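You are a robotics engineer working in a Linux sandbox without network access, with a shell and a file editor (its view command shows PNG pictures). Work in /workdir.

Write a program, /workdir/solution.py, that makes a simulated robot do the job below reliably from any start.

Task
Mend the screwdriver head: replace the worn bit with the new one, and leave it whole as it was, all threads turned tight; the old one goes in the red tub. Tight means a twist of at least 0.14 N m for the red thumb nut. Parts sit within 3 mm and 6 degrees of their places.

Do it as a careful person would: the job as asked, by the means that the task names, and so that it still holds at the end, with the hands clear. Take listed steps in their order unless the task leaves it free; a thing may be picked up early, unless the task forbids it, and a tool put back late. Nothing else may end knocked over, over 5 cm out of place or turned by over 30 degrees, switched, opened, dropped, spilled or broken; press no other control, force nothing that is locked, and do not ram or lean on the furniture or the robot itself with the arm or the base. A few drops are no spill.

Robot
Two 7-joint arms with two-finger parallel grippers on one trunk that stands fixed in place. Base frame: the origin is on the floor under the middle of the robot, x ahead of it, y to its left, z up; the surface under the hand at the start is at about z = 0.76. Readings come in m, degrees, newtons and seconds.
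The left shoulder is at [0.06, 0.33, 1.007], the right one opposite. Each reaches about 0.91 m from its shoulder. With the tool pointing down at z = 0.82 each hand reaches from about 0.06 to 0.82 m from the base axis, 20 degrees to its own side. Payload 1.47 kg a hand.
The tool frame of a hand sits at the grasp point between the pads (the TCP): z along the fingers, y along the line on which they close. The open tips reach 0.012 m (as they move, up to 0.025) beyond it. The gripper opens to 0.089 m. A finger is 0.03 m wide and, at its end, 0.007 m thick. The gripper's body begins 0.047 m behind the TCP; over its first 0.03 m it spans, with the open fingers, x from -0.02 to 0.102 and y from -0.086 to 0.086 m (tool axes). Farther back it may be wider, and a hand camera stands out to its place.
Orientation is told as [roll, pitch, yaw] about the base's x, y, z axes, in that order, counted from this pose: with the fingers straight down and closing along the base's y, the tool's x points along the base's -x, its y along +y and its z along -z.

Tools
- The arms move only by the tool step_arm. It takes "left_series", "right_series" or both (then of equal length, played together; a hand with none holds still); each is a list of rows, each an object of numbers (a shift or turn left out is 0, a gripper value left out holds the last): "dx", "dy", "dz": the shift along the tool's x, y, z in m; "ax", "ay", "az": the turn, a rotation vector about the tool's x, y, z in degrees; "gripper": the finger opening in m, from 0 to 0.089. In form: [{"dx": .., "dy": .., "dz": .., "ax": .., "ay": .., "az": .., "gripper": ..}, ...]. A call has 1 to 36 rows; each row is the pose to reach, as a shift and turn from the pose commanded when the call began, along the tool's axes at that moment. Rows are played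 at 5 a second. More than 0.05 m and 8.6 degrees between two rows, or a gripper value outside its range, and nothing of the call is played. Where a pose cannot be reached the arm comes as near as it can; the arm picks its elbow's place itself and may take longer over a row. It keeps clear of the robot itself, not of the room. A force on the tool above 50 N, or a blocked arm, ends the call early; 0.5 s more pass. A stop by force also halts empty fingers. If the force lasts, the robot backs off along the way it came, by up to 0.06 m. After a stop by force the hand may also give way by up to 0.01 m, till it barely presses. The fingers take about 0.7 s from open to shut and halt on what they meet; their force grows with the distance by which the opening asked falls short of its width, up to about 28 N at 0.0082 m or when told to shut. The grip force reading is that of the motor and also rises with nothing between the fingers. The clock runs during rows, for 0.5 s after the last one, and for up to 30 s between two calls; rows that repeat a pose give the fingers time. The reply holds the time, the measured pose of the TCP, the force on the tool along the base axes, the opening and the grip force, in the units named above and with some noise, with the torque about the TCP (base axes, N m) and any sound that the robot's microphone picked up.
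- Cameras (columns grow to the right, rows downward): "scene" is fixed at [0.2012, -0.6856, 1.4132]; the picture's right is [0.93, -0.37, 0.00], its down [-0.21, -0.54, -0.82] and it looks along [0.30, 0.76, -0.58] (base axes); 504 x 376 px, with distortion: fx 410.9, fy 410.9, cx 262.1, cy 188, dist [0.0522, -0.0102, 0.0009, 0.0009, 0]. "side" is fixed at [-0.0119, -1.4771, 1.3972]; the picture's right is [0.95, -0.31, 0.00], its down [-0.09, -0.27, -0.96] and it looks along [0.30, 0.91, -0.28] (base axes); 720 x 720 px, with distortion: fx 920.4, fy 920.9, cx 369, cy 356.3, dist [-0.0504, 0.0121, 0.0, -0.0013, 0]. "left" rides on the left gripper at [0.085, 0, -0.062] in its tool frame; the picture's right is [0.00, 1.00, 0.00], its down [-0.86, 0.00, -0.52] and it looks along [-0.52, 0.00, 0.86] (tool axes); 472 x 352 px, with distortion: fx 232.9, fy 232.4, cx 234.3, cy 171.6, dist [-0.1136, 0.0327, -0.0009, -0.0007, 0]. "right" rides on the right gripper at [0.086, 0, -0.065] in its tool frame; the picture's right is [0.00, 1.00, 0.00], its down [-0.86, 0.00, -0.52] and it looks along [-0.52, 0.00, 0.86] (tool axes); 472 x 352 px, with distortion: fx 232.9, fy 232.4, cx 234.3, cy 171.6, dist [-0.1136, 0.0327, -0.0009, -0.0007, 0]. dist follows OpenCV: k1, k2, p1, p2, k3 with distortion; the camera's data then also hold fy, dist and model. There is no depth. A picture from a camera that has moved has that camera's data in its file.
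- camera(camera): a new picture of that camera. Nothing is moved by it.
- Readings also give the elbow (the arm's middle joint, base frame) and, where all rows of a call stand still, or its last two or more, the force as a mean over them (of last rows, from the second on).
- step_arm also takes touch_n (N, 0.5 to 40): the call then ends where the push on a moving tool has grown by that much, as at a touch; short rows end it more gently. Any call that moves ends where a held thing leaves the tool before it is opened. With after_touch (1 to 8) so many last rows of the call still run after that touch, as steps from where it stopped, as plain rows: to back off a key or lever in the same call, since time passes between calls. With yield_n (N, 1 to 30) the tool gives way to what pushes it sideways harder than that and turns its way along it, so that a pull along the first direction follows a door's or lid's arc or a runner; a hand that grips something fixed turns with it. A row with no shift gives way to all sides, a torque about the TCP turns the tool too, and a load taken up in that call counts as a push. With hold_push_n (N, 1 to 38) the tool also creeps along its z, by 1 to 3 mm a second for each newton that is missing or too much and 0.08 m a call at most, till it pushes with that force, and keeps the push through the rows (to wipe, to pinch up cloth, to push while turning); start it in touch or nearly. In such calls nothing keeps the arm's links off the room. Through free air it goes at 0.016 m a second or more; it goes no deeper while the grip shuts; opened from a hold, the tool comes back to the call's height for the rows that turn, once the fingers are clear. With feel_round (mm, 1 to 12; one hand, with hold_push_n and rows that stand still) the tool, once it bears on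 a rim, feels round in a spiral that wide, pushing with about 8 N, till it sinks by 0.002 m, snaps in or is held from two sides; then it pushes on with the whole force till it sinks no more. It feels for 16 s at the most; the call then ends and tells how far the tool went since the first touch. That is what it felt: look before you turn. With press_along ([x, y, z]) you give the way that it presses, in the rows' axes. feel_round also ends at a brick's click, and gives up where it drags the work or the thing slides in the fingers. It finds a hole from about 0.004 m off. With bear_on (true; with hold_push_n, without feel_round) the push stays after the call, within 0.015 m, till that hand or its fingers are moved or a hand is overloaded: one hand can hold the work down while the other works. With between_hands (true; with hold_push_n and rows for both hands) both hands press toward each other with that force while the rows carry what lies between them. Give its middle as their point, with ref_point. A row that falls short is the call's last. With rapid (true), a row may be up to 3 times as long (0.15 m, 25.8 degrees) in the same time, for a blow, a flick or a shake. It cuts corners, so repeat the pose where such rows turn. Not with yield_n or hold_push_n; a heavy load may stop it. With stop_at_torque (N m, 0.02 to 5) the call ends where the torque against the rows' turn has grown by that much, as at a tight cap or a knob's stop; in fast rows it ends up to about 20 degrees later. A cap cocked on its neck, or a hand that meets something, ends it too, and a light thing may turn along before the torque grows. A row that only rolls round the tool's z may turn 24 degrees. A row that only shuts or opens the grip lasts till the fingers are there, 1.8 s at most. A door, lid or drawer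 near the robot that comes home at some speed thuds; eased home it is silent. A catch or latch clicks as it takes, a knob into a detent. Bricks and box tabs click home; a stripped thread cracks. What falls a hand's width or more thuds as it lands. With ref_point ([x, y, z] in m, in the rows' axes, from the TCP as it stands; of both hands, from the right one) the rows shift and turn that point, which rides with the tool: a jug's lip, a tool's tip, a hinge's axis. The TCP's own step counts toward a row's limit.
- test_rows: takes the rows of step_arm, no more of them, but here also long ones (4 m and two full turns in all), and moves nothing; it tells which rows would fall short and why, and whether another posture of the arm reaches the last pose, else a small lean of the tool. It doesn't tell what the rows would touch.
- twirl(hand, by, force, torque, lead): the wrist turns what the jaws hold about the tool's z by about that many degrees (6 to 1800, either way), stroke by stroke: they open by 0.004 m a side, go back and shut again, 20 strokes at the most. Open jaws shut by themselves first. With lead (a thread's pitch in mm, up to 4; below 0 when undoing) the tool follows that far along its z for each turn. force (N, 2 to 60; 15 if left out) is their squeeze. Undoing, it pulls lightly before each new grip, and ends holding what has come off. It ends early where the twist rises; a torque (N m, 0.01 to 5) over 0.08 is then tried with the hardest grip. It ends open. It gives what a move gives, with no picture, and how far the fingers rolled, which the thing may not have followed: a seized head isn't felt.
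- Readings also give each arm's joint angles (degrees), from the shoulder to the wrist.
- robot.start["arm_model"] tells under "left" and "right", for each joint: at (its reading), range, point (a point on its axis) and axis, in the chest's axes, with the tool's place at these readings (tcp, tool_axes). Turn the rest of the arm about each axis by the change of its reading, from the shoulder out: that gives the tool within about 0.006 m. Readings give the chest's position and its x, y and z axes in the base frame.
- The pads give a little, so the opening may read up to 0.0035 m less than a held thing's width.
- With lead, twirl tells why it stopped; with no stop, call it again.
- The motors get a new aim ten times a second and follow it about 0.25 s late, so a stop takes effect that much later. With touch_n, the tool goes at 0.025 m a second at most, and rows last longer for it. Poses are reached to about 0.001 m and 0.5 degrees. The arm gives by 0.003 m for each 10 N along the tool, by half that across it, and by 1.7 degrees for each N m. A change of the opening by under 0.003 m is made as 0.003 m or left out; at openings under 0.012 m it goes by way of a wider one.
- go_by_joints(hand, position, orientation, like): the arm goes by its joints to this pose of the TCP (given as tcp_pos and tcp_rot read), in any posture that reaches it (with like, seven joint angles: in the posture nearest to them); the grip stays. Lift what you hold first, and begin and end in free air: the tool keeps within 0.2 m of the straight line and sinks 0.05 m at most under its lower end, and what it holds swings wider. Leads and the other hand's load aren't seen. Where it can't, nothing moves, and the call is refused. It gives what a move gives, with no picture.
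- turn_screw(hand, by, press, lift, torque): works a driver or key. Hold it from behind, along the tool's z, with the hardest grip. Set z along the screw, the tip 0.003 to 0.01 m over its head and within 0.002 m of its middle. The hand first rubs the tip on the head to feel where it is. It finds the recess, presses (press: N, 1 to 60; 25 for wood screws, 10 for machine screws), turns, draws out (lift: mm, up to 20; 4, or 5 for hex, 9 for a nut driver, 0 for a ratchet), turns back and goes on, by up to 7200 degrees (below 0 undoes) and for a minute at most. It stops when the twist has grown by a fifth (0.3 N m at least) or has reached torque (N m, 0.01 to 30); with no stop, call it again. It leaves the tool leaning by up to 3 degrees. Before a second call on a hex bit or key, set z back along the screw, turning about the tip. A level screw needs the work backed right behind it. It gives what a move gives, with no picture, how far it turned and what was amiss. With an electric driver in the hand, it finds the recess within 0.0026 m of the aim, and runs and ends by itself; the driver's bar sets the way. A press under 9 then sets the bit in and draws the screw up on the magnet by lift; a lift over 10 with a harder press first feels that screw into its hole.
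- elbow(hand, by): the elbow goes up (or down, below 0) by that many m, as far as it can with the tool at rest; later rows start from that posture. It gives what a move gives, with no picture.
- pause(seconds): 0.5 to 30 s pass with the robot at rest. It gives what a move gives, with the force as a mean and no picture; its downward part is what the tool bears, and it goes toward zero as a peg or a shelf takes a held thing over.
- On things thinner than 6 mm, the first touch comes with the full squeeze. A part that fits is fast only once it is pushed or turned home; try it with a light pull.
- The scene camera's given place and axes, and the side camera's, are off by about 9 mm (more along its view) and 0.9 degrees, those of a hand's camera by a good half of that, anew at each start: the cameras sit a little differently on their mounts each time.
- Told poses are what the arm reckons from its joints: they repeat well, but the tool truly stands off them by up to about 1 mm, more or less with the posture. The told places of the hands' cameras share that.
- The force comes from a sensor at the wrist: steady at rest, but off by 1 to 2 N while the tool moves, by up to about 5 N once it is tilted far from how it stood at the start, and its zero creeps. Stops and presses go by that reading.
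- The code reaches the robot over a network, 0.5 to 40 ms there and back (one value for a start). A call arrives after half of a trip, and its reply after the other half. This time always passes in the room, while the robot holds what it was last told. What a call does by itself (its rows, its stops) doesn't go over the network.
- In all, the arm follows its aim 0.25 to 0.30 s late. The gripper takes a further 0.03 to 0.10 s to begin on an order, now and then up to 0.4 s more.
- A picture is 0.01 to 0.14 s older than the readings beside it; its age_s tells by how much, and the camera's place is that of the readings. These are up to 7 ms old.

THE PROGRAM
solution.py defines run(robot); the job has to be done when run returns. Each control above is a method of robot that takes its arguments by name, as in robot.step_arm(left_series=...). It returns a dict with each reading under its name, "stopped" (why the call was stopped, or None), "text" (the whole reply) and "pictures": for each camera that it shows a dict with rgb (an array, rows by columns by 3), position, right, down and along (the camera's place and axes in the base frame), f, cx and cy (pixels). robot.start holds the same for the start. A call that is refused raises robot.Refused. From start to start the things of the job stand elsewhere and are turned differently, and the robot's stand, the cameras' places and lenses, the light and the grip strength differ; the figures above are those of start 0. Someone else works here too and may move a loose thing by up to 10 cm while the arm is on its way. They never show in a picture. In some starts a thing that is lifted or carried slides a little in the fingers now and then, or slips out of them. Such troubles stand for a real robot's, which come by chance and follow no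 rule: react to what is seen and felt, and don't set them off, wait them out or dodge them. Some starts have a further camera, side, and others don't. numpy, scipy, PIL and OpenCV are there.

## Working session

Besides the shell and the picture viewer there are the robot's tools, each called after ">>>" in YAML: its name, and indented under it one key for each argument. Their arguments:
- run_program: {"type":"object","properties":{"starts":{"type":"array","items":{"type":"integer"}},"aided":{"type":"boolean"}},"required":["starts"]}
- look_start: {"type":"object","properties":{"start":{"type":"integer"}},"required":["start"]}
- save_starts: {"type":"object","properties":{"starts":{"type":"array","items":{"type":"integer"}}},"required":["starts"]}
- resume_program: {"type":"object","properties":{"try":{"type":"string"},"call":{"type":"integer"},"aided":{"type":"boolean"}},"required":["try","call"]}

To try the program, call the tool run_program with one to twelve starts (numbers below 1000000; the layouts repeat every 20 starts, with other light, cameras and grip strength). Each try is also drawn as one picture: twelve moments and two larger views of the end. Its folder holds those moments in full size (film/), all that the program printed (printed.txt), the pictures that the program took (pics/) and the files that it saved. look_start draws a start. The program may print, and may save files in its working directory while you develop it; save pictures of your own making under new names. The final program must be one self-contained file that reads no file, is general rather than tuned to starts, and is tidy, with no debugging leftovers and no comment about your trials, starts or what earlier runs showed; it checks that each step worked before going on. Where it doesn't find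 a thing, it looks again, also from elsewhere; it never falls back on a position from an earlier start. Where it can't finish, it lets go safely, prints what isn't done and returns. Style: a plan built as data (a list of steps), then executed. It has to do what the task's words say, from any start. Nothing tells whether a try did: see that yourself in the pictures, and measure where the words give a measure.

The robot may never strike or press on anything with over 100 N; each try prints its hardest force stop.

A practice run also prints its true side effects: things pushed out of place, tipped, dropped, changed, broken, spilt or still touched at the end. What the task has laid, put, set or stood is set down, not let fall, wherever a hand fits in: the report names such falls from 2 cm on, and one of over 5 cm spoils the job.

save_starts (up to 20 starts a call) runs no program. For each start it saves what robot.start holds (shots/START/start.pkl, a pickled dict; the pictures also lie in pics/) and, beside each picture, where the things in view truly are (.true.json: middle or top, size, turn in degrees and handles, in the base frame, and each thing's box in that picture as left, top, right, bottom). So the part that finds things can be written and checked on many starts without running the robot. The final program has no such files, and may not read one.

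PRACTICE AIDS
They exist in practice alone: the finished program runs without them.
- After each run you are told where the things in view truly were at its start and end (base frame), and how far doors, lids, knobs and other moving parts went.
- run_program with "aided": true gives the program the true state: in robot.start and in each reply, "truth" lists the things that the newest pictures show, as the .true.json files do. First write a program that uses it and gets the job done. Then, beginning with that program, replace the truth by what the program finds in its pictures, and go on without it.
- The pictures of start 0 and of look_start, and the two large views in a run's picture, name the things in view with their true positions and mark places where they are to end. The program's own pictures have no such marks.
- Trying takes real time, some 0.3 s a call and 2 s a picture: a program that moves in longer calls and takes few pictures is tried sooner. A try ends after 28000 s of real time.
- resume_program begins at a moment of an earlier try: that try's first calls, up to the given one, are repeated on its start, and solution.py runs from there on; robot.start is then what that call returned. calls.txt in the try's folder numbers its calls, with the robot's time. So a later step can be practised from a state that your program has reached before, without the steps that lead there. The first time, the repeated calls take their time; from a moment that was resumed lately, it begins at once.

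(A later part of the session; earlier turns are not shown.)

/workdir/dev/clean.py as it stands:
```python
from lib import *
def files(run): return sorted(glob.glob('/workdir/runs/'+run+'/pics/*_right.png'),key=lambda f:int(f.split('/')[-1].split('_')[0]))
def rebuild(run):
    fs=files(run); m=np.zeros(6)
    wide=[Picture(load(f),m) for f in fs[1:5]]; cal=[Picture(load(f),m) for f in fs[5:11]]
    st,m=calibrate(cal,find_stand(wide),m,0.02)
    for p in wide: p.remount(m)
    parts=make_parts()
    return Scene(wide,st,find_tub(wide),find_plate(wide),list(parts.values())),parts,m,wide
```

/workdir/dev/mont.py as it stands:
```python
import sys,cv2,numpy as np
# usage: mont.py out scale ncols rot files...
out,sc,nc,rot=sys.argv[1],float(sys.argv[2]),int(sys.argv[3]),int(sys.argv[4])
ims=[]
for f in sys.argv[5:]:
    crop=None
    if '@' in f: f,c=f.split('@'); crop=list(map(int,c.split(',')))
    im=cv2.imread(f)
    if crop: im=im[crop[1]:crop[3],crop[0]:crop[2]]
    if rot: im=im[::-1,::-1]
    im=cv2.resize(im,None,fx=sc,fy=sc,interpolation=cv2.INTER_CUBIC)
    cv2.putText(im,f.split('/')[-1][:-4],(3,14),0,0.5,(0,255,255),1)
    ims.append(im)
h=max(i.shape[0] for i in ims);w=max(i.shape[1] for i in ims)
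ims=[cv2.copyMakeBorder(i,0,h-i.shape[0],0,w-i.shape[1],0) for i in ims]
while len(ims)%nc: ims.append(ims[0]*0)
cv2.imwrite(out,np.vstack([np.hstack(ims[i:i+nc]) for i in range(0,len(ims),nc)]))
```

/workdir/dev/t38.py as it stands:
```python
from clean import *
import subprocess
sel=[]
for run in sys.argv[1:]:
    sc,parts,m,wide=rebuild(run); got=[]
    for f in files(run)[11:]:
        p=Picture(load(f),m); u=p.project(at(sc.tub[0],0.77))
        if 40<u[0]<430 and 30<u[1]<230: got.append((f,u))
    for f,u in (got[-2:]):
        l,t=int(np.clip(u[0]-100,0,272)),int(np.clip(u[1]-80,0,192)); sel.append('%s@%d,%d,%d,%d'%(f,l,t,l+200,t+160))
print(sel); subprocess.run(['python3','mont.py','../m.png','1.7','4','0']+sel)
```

View /workdir/m.png

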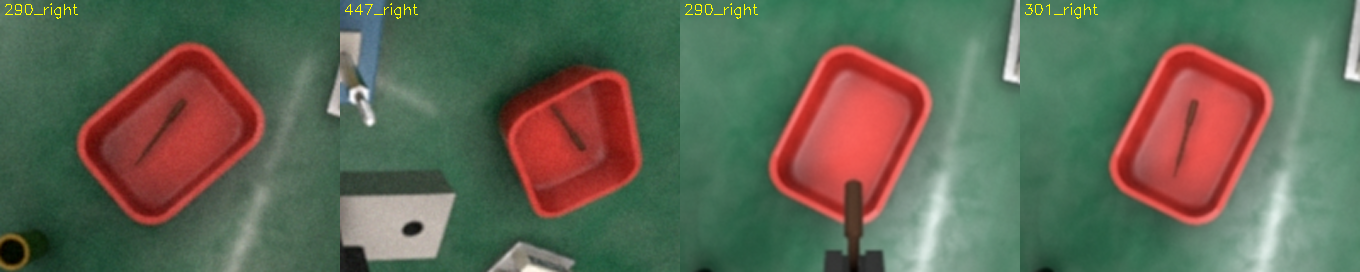

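>>> run_program:
  starts: [107,108,109,110,111,112,113,114,115,116]

```text
start 107: the program ran to its end; ended at 1101 s after 702 calls; force stops 0; side effects: none; picture: runs/042_start107/film.png
truly, at the start (base frame, m): service stand middle [0.388, -0.143, 0.83], turned -94.0 degrees; new bit middle [0.534, -0.327, 0.8], turned -59.0 degrees; brass barrel middle [0.388, -0.143, 0.848], turned -94.0 degrees; nose yoke middle [0.38, -0.142, 0.897], turned -94.0 degrees; red thumb nut middle [0.391, -0.103, 0.891], turned -94.0 degrees; red thumb nut middle [0.385, -0.183, 0.891], turned -94.0 degrees; head scrap top [0.417, 0.201, 0.764], turned -86.0 degrees; green bit stand middle [0.534, -0.327, 0.769], turned -59.0 degrees; red tub middle [0.417, 0.201, 0.777], turned -86.0 degrees; tape strip middle [0.657, -0.227, 0.76], turned -86.0 degrees
truly, at the end (base frame, m): service stand middle [0.385, -0.144, 0.83], turned -94.0 degrees; new bit middle [0.385, -0.144, 0.859], turned -104.0 degrees; brass barrel middle [0.386, -0.143, 0.848], turned 174.0 degrees; nose yoke middle [0.377, -0.143, 0.897], turned -94.0 degrees; red thumb nut middle [0.388, -0.104, 0.891], turned 157.0 degrees; red thumb nut middle [0.382, -0.184, 0.891], turned -44.0 degrees; head scrap top [0.417, 0.201, 0.764], turned -86.0 degrees; green bit stand middle [0.534, -0.327, 0.769], turned -59.0 degrees; tape strip middle [0.657, -0.227, 0.76], turned -86.0 degrees
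truly, parts that move: separator door turns from 0 (shut) to 110 (open) degrees: 0 at the start, 0 to 0 on the way, 0 at the end; screwdriver trigger turns from 0 (shut) to 3 (open) degrees: -0 at the start, -0 to -0 on the way, -0 at the end; screwdriver direction switch slides from -4 (shut) to 4 (open) mm: -4 at the start, -4 to -4 on the way, -4 at the end; tester power switch turns from -24 (shut) to 24 (open) degrees: -24 at the start, -24 to -24 on the way, -24 at the end; test button slides from 0 (shut) to 2 (open) mm: -0 at the start, -0 to -0 on the way, -0 at the end
fit collar: a move was stopped: stopped in row 2 (right hand): the held thing left the tool; the commanded pose is now the measured one
The head is whole again with the new bit, and the worn bit lies in the tub.

start 108: the program ran to its end; ended at 1098 s after 691 calls; force stops 0; side effects: none; picture: runs/042_start108/film.png
truly, at the start (base frame, m): service stand middle [0.422, -0.099, 0.83], turned -46.0 degrees; new bit middle [0.435, -0.45, 0.8], turned -73.0 degrees; brass barrel middle [0.422, -0.099, 0.848], turned -46.0 degrees; nose yoke middle [0.416, -0.105, 0.897], turned -46.0 degrees; red thumb nut middle [0.394, -0.071, 0.891], turned -46.0 degrees; red thumb nut middle [0.45, -0.128, 0.891], turned -46.0 degrees; head scrap top [0.464, 0.128, 0.764], turned -91.0 degrees; red tub middle [0.464, 0.128, 0.777], turned -91.0 degrees; module holder middle [0.569, 0.227, 0.775], turned -89.0 degrees
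truly, at the end (base frame, m): service stand middle [0.418, -0.102, 0.83], turned -46.0 degrees; new bit middle [0.418, -0.101, 0.859], turned 108.0 degrees; brass barrel middle [0.419, -0.101, 0.848], turned -147.0 degrees; nose yoke middle [0.413, -0.107, 0.897], turned -45.0 degrees; red thumb nut middle [0.39, -0.073, 0.891], turned -159.0 degrees; red thumb nut middle [0.446, -0.13, 0.891], turned 160.0 degrees; worn bit middle [0.464, 0.123, 0.767], turned -176.0 degrees; head scrap top [0.464, 0.128, 0.764], turned -91.0 degrees; screwdriver head leaflet middle [0.759, -0.208, 0.893], turned -95.0 degrees; round sticker middle [0.617, -0.284, 0.76], turned -22.0 degrees; red tub middle [0.464, 0.128, 0.777], turned -91.0 degrees; tape strip middle [0.568, -0.346, 0.76], turned -93.0 degrees
truly, parts that move: test button slides from 0 (shut) to 2 (open) mm: -0 at the start, -0 to -0 on the way, -0 at the end; tester power switch turns from -24 (shut) to 24 (open) degrees: -24 at the start, -24 to -24 on the way, -24 at the end; separator door turns from 0 (shut) to 110 (open) degrees: 0 at the start, 0 to 0 on the way, 0 at the end; vibration dial turns from -110 (shut) to 110 (open) degrees: -0 at the start, -0 to -0 on the way, -0 at the end; feeder power switch turns from -24 (shut) to 24 (open) degrees: 24 at the start, 24 to 24 on the way, 24 at the end; screwdriver trigger turns from 0 (shut) to 3 (open) degrees: -0 at the start, -0 to -0 on the way, -0 at the end; screwdriver direction switch slides from -4 (shut) to 4 (open) mm: -4 at the start, -4 to -4 on the way, -4 at the end
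take_off yoke: the part slipped in the fingers
fit yoke: the part slipped in the fingers
The head is whole again with the new bit, and the worn bit lies in the tub.

start 109: the program ran to its end; ended at 996 s after 597 calls; force stops 0; side effects: none; picture: runs/042_start109/film.png
truly, at the start (base frame, m): service stand middle [0.512, -0.153, 0.83], turned -83.0 degrees; new bit middle [0.635, -0.27, 0.8], turned -87.0 degrees; brass barrel middle [0.512, -0.153, 0.848], turned -83.0 degrees; nose yoke middle [0.503, -0.154, 0.897], turned -83.0 degrees; red thumb nut middle [0.507, -0.114, 0.891], turned -83.0 degrees; red thumb nut middle [0.516, -0.193, 0.891], turned -83.0 degrees; head scrap top [0.503, 0.235, 0.764], turned -108.0 degrees; red tub middle [0.503, 0.235, 0.777], turned -108.0 degrees
truly, at the end (base frame, m): service stand middle [0.512, -0.153, 0.83], turned -83.0 degrees; new bit middle [0.512, -0.153, 0.859], turned -139.0 degrees; brass barrel middle [0.512, -0.153, 0.848], turned -160.0 degrees; nose yoke middle [0.504, -0.154, 0.897], turned -83.0 degrees; red thumb nut middle [0.507, -0.114, 0.891], turned -80.0 degrees; red thumb nut middle [0.517, -0.193, 0.891], turned -162.0 degrees; worn bit middle [0.503, 0.233, 0.767], turned -14.0 degrees; head scrap top [0.503, 0.235, 0.764], turned -108.0 degrees; green bit stand middle [0.635, -0.27, 0.769], turned -87.0 degrees; tape strip middle [0.723, -0.176, 0.76], turned -84.0 degrees; round sticker middle [0.761, -0.107, 0.76], turned -13.0 degrees
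truly, parts that move: screwdriver direction switch slides from -4 (shut) to 4 (open) mm: -4 at the start, -4 to -4 on the way, -4 at the end; screwdriver trigger turns from 0 (shut) to 3 (open) degrees: -0 at the start, -0 to -0 on the way, -0 at the end; vibration dial turns from -110 (shut) to 110 (open) degrees: -0 at the start, -0 to -0 on the way, -0 at the end; separator door turns from 0 (shut) to 110 (open) degrees: 0 at the start, 0 to 0 on the way, 0 at the end
The head is whole again with the new bit, and the worn bit lies in the tub.

start 110: the program ran to its end; ended at 1000 s after 619 calls; force stops 0; side effects: none; picture: runs/042_start110/film.png
truly, at the start (base frame, m): service stand middle [0.478, -0.117, 0.83], turned -173.0 degrees; new bit middle [0.494, -0.348, 0.8], turned -74.0 degrees; brass barrel middle [0.478, -0.117, 0.848], turned -173.0 degrees; nose yoke middle [0.477, -0.108, 0.897], turned -173.0 degrees; red thumb nut middle [0.517, -0.112, 0.891], turned -173.0 degrees; red thumb nut middle [0.438, -0.121, 0.891], turned -173.0 degrees; head scrap top [0.618, 0.172, 0.764], turned -107.0 degrees; red tub middle [0.618, 0.172, 0.777], turned -107.0 degrees
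truly, at the end (base frame, m): service stand middle [0.475, -0.118, 0.83], turned -174.0 degrees; new bit middle [0.475, -0.118, 0.859], turned 142.0 degrees; brass barrel middle [0.476, -0.118, 0.848], turned 98.0 degrees; nose yoke middle [0.474, -0.109, 0.897], turned -174.0 degrees; red thumb nut middle [0.515, -0.114, 0.891], turned 20.0 degrees; red thumb nut middle [0.435, -0.123, 0.891], turned -5.0 degrees; head scrap top [0.618, 0.172, 0.764], turned -107.0 degrees; green bit stand middle [0.494, -0.348, 0.769], turned -74.0 degrees; tape strip middle [0.683, -0.265, 0.76], turned -97.0 degrees
truly, parts that move: separator door turns from 0 (shut) to 110 (open) degrees: 0 at the start, 0 to 0 on the way, 0 at the end; vibration dial turns from -110 (shut) to 110 (open) degrees: -0 at the start, -0 to -0 on the way, -0 at the end; screwdriver trigger turns from 0 (shut) to 3 (open) degrees: -0 at the start, -0 to -0 on the way, -0 at the end; feeder power switch turns from -24 (shut) to 24 (open) degrees: 24 at the start, 24 to 24 on the way, 24 at the end; screwdriver direction switch slides from -4 (shut) to 4 (open) mm: -4 at the start, -4 to -4 on the way, -4 at the end; test button slides from 0 (shut) to 2 (open) mm: -0 at the start, -0 to -0 on the way, -0 at the end; tester power switch turns from -24 (shut) to 24 (open) degrees: -24 at the start, -24 to -24 on the way, -24 at the end
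The head is whole again with the new bit, and the worn bit lies in the tub.

start 111: the program ran to its end; ended at 976 s after 596 calls; force stops 0; side effects: none; picture: runs/042_start111/film.png
truly, at the start (base frame, m): service stand middle [0.462, -0.213, 0.83], turned -106.0 degrees; new bit middle [0.447, -0.358, 0.8], turned -85.0 degrees; brass barrel middle [0.462, -0.213, 0.848], turned -106.0 degrees; nose yoke middle [0.454, -0.211, 0.897], turned -106.0 degrees; red thumb nut middle [0.473, -0.175, 0.891], turned -106.0 degrees; red thumb nut middle [0.451, -0.251, 0.891], turned -106.0 degrees; head scrap top [0.446, 0.176, 0.764], turned -94.0 degrees; red tub middle [0.446, 0.176, 0.777], turned -94.0 degrees; module holder middle [0.573, 0.305, 0.775], turned -85.0 degrees; screwdriver head leaflet middle [0.788, -0.108, 0.893], turned -94.0 degrees; tester power switch middle [0.742, 0.346, 0.835], turned to -24.0 degrees (shut -24.0, open 24.0); green bit stand middle [0.447, -0.358, 0.769], turned -85.0 degrees
truly, at the end (base frame, m): service stand middle [0.462, -0.213, 0.83], turned -106.0 degrees; new bit middle [0.462, -0.213, 0.859], turned -57.0 degrees; brass barrel middle [0.463, -0.213, 0.848], turned 159.0 degrees; nose yoke middle [0.455, -0.211, 0.897], turned -106.0 degrees; red thumb nut middle [0.473, -0.175, 0.891], turned 137.0 degrees; red thumb nut middle [0.451, -0.251, 0.891], turned 156.0 degrees; worn bit middle [0.439, 0.172, 0.767], turned -173.0 degrees; head scrap top [0.446, 0.176, 0.764], turned -94.0 degrees; green bit stand middle [0.447, -0.358, 0.769], turned -85.0 degrees; tape strip middle [0.612, -0.267, 0.76], turned -89.0 degrees; round sticker middle [0.657, -0.201, 0.76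], turned -18.0 degrees; screwdriver head leaflet middle [0.788, -0.108, 0.893], turned -94.0 degrees
truly, parts that move: tester power switch turns from -24 (shut) to 24 (open) degrees: -24 at the start, -24 to -24 on the way, -24 at the end; separator door turns from 0 (shut) to 110 (open) degrees: 0 at the start, 0 to 0 on the way, 0 at the end; vibration dial turns from -110 (shut) to 110 (open) degrees: -0 at the start, -0 to -0 on the way, -0 at the end; feeder power switch turns from -24 (shut) to 24 (open) degrees: 24 at the start, 24 to 24 on the way, 24 at the end; screwdriver trigger turns from 0 (shut) to 3 (open) degrees: -0 at the start, -0 to -0 on the way, -0 at the end; screwdriver direction switch slides from -4 (shut) to 4 (open) mm: -4 at the start, -4 to -4 on the way, -4 at the end; change bit button slides from 0 (shut) to 2 (open) mm: -0 at the start, -0 to -0 on the way, -0 at the end; test button slides from 0 (shut) to 2 (open) mm: -0 at the start, -0 to -0 on the way, -0 at the end
The head is whole again with the new bit, and the worn bit lies in the tub.

start 112: the program ran to its end; ended at 1013 s after 597 calls; force stops 0; side effects: none; picture: runs/042_start112/film.png
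truly, at the start (base frame, m): service stand middle [0.615, 0.001, 0.83], turned -76.0 degrees; new bit middle [0.614, -0.249, 0.8], turned -52.0 degrees; brass barrel middle [0.615, 0.001, 0.848], turned -76.0 degrees; nose yoke middle [0.607, -0.001, 0.897], turned -76.0 degrees; red thumb nut middle [0.606, 0.039, 0.891], turned -76.0 degrees; red thumb nut middle [0.625, -0.038, 0.891], turned -76.0 degrees; head scrap top [0.498, 0.32, 0.764], turned -70.0 degrees; green bit stand middle [0.614, -0.249, 0.769], turned -52.0 degrees
truly, at the end (base frame, m): service stand middle [0.615, 0.001, 0.83], turned -76.0 degrees; new bit middle [0.615, 0.001, 0.859], turned -96.0 degrees; brass barrel middle [0.616, 0.002, 0.848], turned -150.0 degrees; nose yoke middle [0.608, -0.001, 0.897], turned -76.0 degrees; red thumb nut middle [0.606, 0.04, 0.891], turned -178.0 degrees; red thumb nut middle [0.625, -0.038, 0.891], turned -155.0 degrees; worn bit middle [0.498, 0.318, 0.767], turned -14.0 degrees; head scrap top [0.498, 0.32, 0.764], turned -70.0 degrees; green bit stand middle [0.614, -0.249, 0.769], turned -52.0 degrees
truly, parts that move: screwdriver trigger turns from 0 (shut) to 3 (open) degrees: -0 at the start, -0 to -0 on the way, -0 at the end; separator door turns from 0 (shut) to 110 (open) degrees: 0 at the start, 0 to 0 on the way, 0 at the end; screwdriver direction switch slides from -4 (shut) to 4 (open) mm: -4 at the start, -4 to -4 on the way, -4 at the end; tester power switch turns from -24 (shut) to 24 (open) degrees: -24 at the start, -24 to -24 on the way, -24 at the end; test button slides from 0 (shut) to 2 (open) mm: -0 at the start, -0 to -0 on the way, -0 at the end
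The head is whole again with the new bit, and the worn bit lies in the tub.

start 113: the program ran to its end; ended at 967 s after 586 calls; force stops 0; side effects: none; picture: runs/042_start113/film.png
truly, at the start (base frame, m): service stand middle [0.42, -0.146, 0.83], turned -126.0 degrees; new bit middle [0.481, -0.439, 0.8], turned -87.0 degrees; brass barrel middle [0.42, -0.146, 0.848], turned -126.0 degrees; nose yoke middle [0.414, -0.141, 0.897], turned -126.0 degrees; red thumb nut middle [0.444, -0.114, 0.891], turned -126.0 degrees; red thumb nut middle [0.397, -0.178, 0.891], turned -126.0 degrees; head scrap top [0.441, 0.116, 0.764], turned -85.0 degrees; red tub middle [0.441, 0.116, 0.777], turned -85.0 degrees; green bit stand middle [0.481, -0.439, 0.769], turned -87.0 degrees; tape strip middle [0.619, -0.325, 0.76], turned -94.0 degrees; module holder middle [0.634, 0.248, 0.775], turned -91.0 degrees
truly, at the end (base frame, m): service stand middle [0.42, -0.146, 0.83], turned -126.0 degrees; new bit middle [0.42, -0.146, 0.859], turned -168.0 degrees; brass barrel middle [0.421, -0.146, 0.848], turned 150.0 degrees; nose yoke middle [0.414, -0.141, 0.897], turned -126.0 degrees; red thumb nut middle [0.444, -0.114, 0.891], turned -115.0 degrees; red thumb nut middle [0.397, -0.179, 0.891], turned -164.0 degrees; worn bit middle [0.441, 0.112, 0.767], turned 1.0 degrees; head scrap top [0.441, 0.116, 0.764], turned -85.0 degrees; tape strip middle [0.619, -0.325, 0.76], turned -94.0 degrees; green bit stand middle [0.481, -0.439, 0.769], turned -87.0 degrees; red tub middle [0.441, 0.116, 0.777], turned -85.0 degrees; round sticker middle [0.67, -0.264, 0.76], turned -24.0 degrees
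truly, parts that move: separator door turns from 0 (shut) to 110 (open) degrees: 0 at the start, 0 to 0 on the way, 0 at the end; vibration dial turns from -110 (shut) to 110 (open) degrees: -0 at the start, -0 to -0 on the way, -0 at the end; screwdriver trigger turns from 0 (shut) to 3 (open) degrees: -0 at the start, -0 to -0 on the way, -0 at the end; feeder power switch turns from -24 (shut) to 24 (open) degrees: 24 at the start, 24 to 24 on the way, 24 at the end; screwdriver direction switch slides from -4 (shut) to 4 (open) mm: -4 at the start, -4 to -4 on the way, -4 at the end; tester power switch turns from -24 (shut) to 24 (open) degrees: -24 at the start, -24 to -24 on the way, -24 at the end; test button slides from 0 (shut) to 2 (open) mm: -0 at the start, -0 to -0 on the way, -0 at the end
The head is whole again with the new bit, and the worn bit lies in the tub.

start 114: the program ran to its end; ended at 980 s after 584 calls; force stops 0; side effects: none; picture: runs/042_start114/film.png
truly, at the start (base frame, m): service stand middle [0.552, -0.105, 0.83], turned -143.0 degrees; new bit middle [0.49, -0.347, 0.8], turned -90.0 degrees; brass barrel middle [0.552, -0.105, 0.848], turned -143.0 degrees; nose yoke middle [0.547, -0.098, 0.897], turned -143.0 degrees; red thumb nut middle [0.584, -0.08, 0.891], turned -143.0 degrees; red thumb nut middle [0.52, -0.129, 0.891], turned -143.0 degrees; head scrap top [0.484, 0.207, 0.764], turned -80.0 degrees; red tub middle [0.484, 0.207, 0.777], turned -80.0 degrees; green bit stand middle [0.49, -0.347, 0.769], turned -90.0 degrees
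truly, at the end (base frame, m): service stand middle [0.552, -0.105, 0.83], turned -143.0 degrees; new bit middle [0.552, -0.105, 0.859], turned 160.0 degrees; brass barrel middle [0.553, -0.104, 0.848], turned 126.0 degrees; nose yoke middle [0.548, -0.098, 0.897], turned -143.0 degrees; red thumb nut middle [0.584, -0.08, 0.891], turned -128.0 degrees; red thumb nut middle [0.521, -0.129, 0.891], turned 62.0 degrees; worn bit middle [0.486, 0.205, 0.767], turned -166.0 degrees; head scrap top [0.484, 0.207, 0.764], turned -80.0 degrees; screwdriver head leaflet middle [0.792, -0.12, 0.893], turned -94.0 degrees; tape strip middle [0.62, -0.254, 0.76], turned -94.0 degrees; round sticker middle [0.67, -0.193, 0.76], turned -24.0 degrees; green bit stand middle [0.49, -0.347, 0.769], turned -90.0 degrees
truly, parts that move: separator door turns from 0 (shut) to 110 (open) degrees: 0 at the start, 0 to 0 on the way, 0 at the end; vibration dial turns from -110 (shut) to 110 (open) degrees: -0 at the start, -0 to -0 on the way, -0 at the end; feeder power switch turns from -24 (shut) to 24 (open) degrees: 24 at the start, 24 to 24 on the way, 24 at the end; screwdriver trigger turns from 0 (shut) to 3 (open) degrees: -0 at the start, -0 to -0 on the way, -0 at the end; screwdriver direction switch slides from -4 (shut) to 4 (open) mm: -4 at the start, -4 to -4 on the way, -4 at the end; tester power switch turns from -24 (shut) to 24 (open) degrees: -24 at the start, -24 to -24 on the way, -24 at the end; test button slides from 0 (shut) to 2 (open) mm: -0 at the start, -0 to -0 on the way, -0 at the end
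The head is whole again with the new bit, and the worn bit lies in the tub.

start 115: the program ran to its end; ended at 1049 s after 665 calls; force stops 0; side effects: none; picture: runs/042_start115/film.png
truly, at the start (base frame, m): service stand middle [0.432, -0.219, 0.83], turned -104.0 degrees; new bit middle [0.441, -0.461, 0.8], turned -105.0 degrees; brass barrel middle [0.432, -0.219, 0.848], turned -104.0 degrees; nose yoke middle [0.423, -0.217, 0.897], turned -104.0 degrees; red thumb nut middle [0.442, -0.18, 0.891], turned -104.0 degrees; red thumb nut middle [0.422, -0.258, 0.891], turned -104.0 degrees; head scrap top [0.42, 0.105, 0.764], turned -97.0 degrees; red tub middle [0.42, 0.105, 0.777], turned -97.0 degrees; separator door middle [0.669, -0.691, 0.974], turned to 0.0 degrees (shut 0.0, open 110.0); module holder middle [0.575, 0.238, 0.775], turned -88.0 degrees; green bit stand middle [0.441, -0.461, 0.769], turned -105.0 degrees; vibration dial middle [0.659, -0.758, 1.068], turned to -0.0 degrees (shut -110.0, open 110.0); tape strip middle [0.591, -0.335, 0.76], turned -91.0 degrees; clear screw tube middle [0.553, -0.709, 0.823]; feeder power switch middle [0.633, -0.829, 1.075], turned to 24.0 degrees (shut -24.0, open 24.0)
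truly, at the end (base frame, m): service stand middle [0.43, -0.219, 0.83], turned -105.0 degrees; new bit middle [0.43, -0.219, 0.859], turned -165.0 degrees; brass barrel middle [0.43, -0.218, 0.848], turned 172.0 degrees; nose yoke middle [0.422, -0.216, 0.897], turned -105.0 degrees; red thumb nut middle [0.44, -0.18, 0.891], turned 159.0 degrees; red thumb nut middle [0.42, -0.257, 0.891], turned 156.0 degrees; worn bit middle [0.421, 0.105, 0.767], turned 175.0 degrees; head scrap top [0.42, 0.105, 0.764], turned -97.0 degrees; tape strip middle [0.591, -0.335, 0.76], turned -91.0 degrees; green bit stand middle [0.441, -0.461, 0.769], turned -105.0 degrees; screwdriver head leaflet middle [0.729, -0.186, 0.893], turned -89.0 degrees
truly, parts that move: separator door turns from 0 (shut) to 110 (open) degrees: 0 at the start, 0 to 0 on the way, 0 at the end; vibration dial turns from -110 (shut) to 110 (open) degrees: -0 at the start, -0 to -0 on the way, -0 at the end; feeder power switch turns from -24 (shut) to 24 (open) degrees: 24 at the start, 24 to 24 on the way, 24 at the end; test button slides from 0 (shut) to 2 (open) mm: -0 at the start, -0 to -0 on the way, -0 at the end; tester power switch turns from -24 (shut) to 24 (open) degrees: -24 at the start, -24 to -24 on the way, -24 at the end; screwdriver trigger turns from 0 (shut) to 3 (open) degrees: -0 at the start, -0 to -0 on the way, -0 at the end; screwdriver direction switch slides from -4 (shut) to 4 (open) mm: -4 at the start, -4 to -4 on the way, -4 at the end
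The head is whole again with the new bit, and the worn bit lies in the tub.

start 116: the program ran to its end; ended at 980 s after 578 calls; force stops 0; side effects: none; picture: runs/042_start116/film.png
truly, at the start (base frame, m): service stand middle [0.569, -0.162, 0.83], turned -126.0 degrees; new bit middle [0.546, -0.334, 0.8], turned -105.0 degrees; brass barrel middle [0.569, -0.162, 0.848], turned -126.0 degrees; nose yoke middle [0.562, -0.157, 0.897], turned -126.0 degrees; red thumb nut middle [0.592, -0.129, 0.891], turned -126.0 degrees; red thumb nut middle [0.546, -0.194, 0.891], turned -126.0 degrees; head scrap top [0.548, 0.183, 0.764], turned -85.0 degrees
truly, at the end (base frame, m): service stand middle [0.569, -0.162, 0.83], turned -126.0 degrees; new bit middle [0.569, -0.162, 0.859], turned 159.0 degrees; brass barrel middle [0.569, -0.162, 0.848], turned -174.0 degrees; nose yoke middle [0.563, -0.157, 0.897], turned -126.0 degrees; red thumb nut middle [0.592, -0.13, 0.891], turned 117.0 degrees; red thumb nut middle [0.546, -0.194, 0.891], turned 118.0 degrees; head scrap top [0.548, 0.183, 0.764], turned -85.0 degrees; green bit stand middle [0.546, -0.334, 0.769], turned -105.0 degrees; tape strip middle [0.704, -0.214, 0.76], turned -84.0 degrees; round sticker middle [0.743, -0.146, 0.76], turned -14.0 degrees; screwdriver head leaflet middle [0.849, -0.053, 0.893], turned -85.0 degrees
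truly, parts that move: screwdriver direction switch slides from -4 (shut) to 4 (open) mm: -4 at the start, -4 to -4 on the way, -4 at the end; screwdriver trigger turns from 0 (shut) to 3 (open) degrees: -0 at the start, -0 to -0 on the way, -0 at the end; vibration dial turns from -110 (shut) to 110 (open) degrees: -0 at the start, -0 to -0 on the way, -0 at the end; separator door turns from 0 (shut) to 110 (open) degrees: 0 at the start, 0 to 0 on the way, 0 at the end; feeder power switch turns from -24 (shut) to 24 (open) degrees: 24 at the start, 24 to 24 on the way, 24 at the end; tester power switch turns from -24 (shut) to 24 (open) degrees: -24 at the start, -24 to -24 on the way, -24 at the end; test button slides from 0 (shut) to 2 (open) mm: -0 at the start, -0 to -0 on the way, -0 at the end
The head is whole again with the new bit, and the worn bit lies in the tub.
```

```bash
cd /workdir/dev; python3 t38.py 042_start107 042_start110 042_start116; cp ../m.png ../m2.png; cd ../runs; for r in 042_start107 042_start108 042_start110 042_start115; do echo $r $(ls $r/pics | grep right.png | sort -n | sed 's/_right.png//' | tr '\n' ' '); done; cd ..; cmp solution.py runs/042_start116/solution.py && echo same; grep -nE "dbg|DBG|show\(|log\(|open\(|truth|imwrite" solution.py; grep -nE "^(import|from) " solution.py
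```

```text
['/workdir/runs/042_start107/pics/636_right.png@105,0,305,160', '/workdir/runs/042_start107/pics/655_right.png@0,84,200,244', '/workdir/runs/042_start110/pics/304_right.png@133,59,333,219', '/workdir/runs/042_start110/pics/313_right.png@133,58,333,218', '/workdir/runs/042_start116/pics/277_right.png@130,57,330,217', '/workdir/runs/042_start116/pics/288_right.png@131,57,331,217']
042_start107 000 008 011 013 015 019 022 027 031 037 042 046 108 110 121 176 186 198 208 219 228 241 250 261 270 281 290 293 295 310 328 330 341 367 378 381 386 392 395 399 404 407 411 447 449 458 475 477 487 504 506 517 520 538 540 560 627 629 631 634 636 638 640 643 646 651 655 660 664 667 669 689 693
042_start108 000 005 007 009 012 018 021 026 031 034 039 042 105 116 171 181 201 211 224 234 245 253 267 275 286 295 298 301 304 307 311 315 319 323 335 343 346 348 363 382 384 395 431 434 443 462 464 474 491 493 510 517 519 521 523 529 532 536 540 543 547 550 552 562 565 581 583 604 670 672 691
042_start110 000 005 007 009 012 018 021 026 030 034 038 042 105 116 172 182 194 204 216 224 238 247 258 266 269 271 275 278 282 286 289 293 304 313 316 318 333 357 359 370 407 409 419 436 438 449 465 468 478 481 500 502 523 585 587 608
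042_start115 000 009 011 013 018 024 028 033 037 041 046 049 112 122 178 188 200 210 213 217 223 226 230 235 238 242 254 263 276 285 295 304 315 325 328 331 345 362 364 375 407 409 419 436 438 449 465 468 478 481 502 504 524 598 600 621 624 629 635 638 642 646 649 653
same
6:import contextlib
7:import itertools
8:from dataclasses import dataclass, field
10:import cv2
11:import numpy as np
12:from scipy import ndimage
13:from scipy.optimize import least_squares
14:from scipy.spatial.transform import Rotation
```

View /workdir/m2.png

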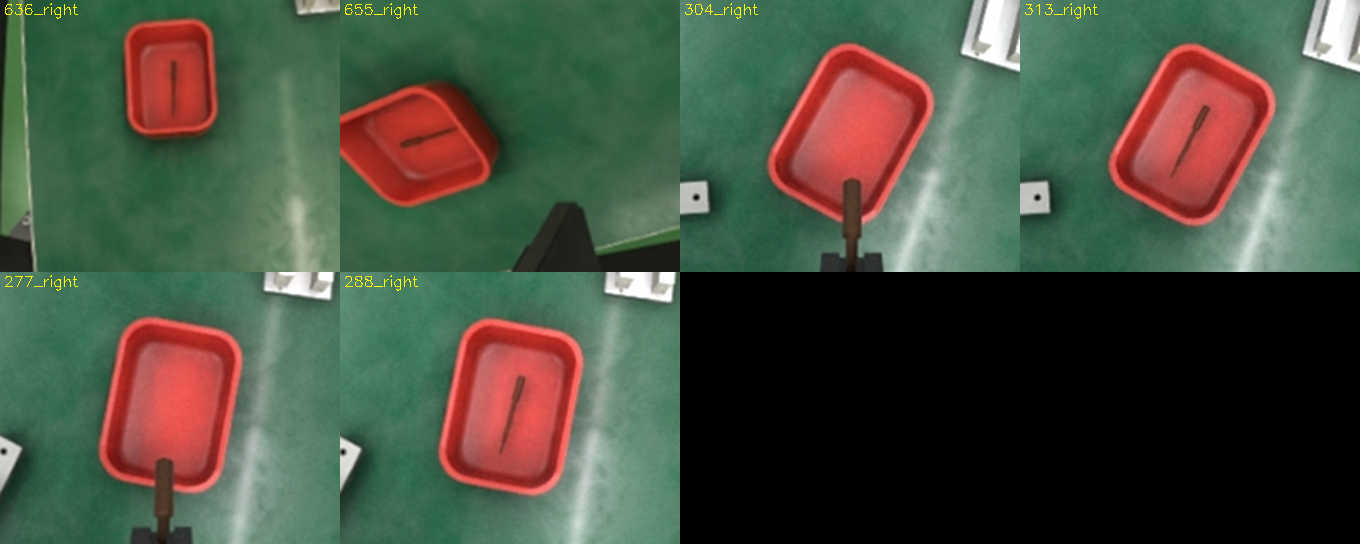

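View /workdir/runs/042_start107/film.png

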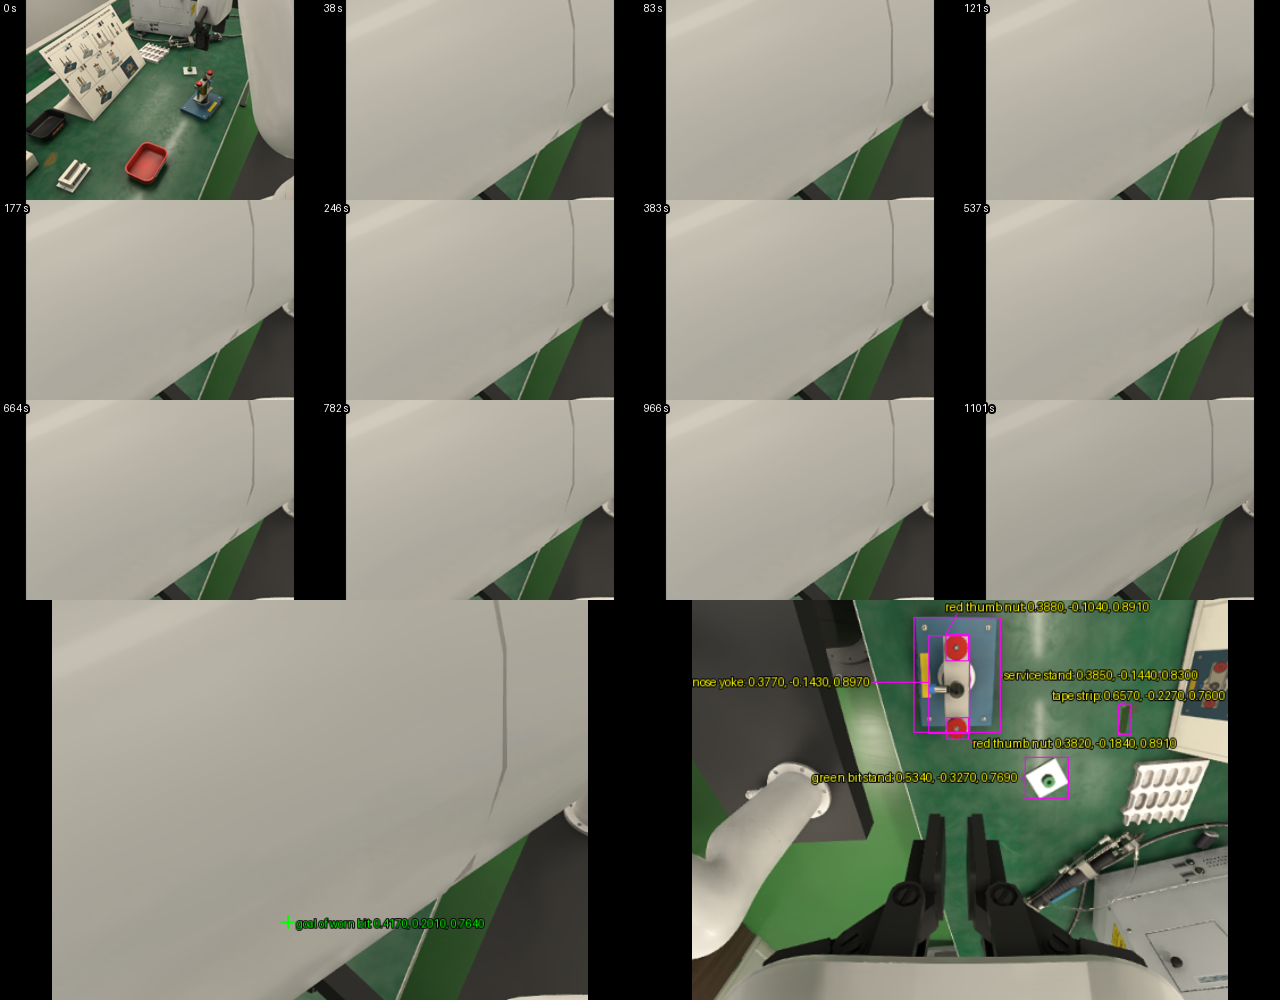

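```bash
cd /workdir/runs/042_start107/pics; python3 /workdir/dev/mont.py /workdir/m.png 0.95 3 0 {367,378,392,399,458,487}_right.png
```

```text
(no output)
```

View /workdir/m.png

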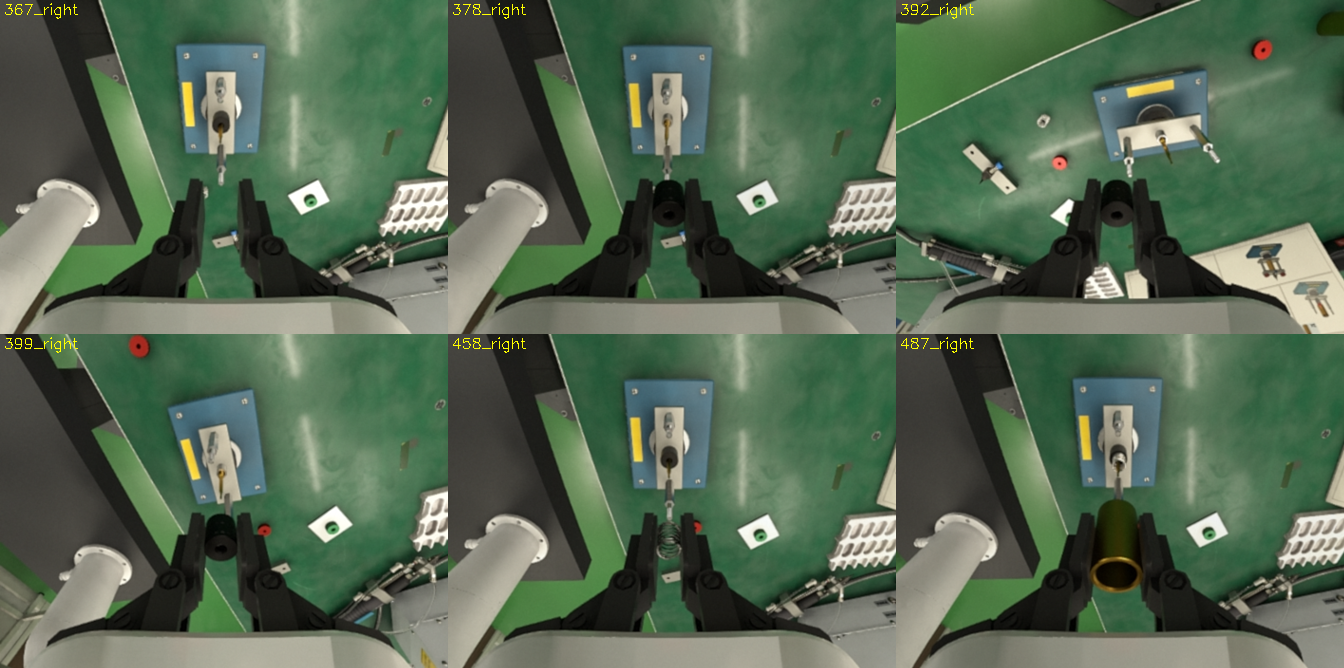

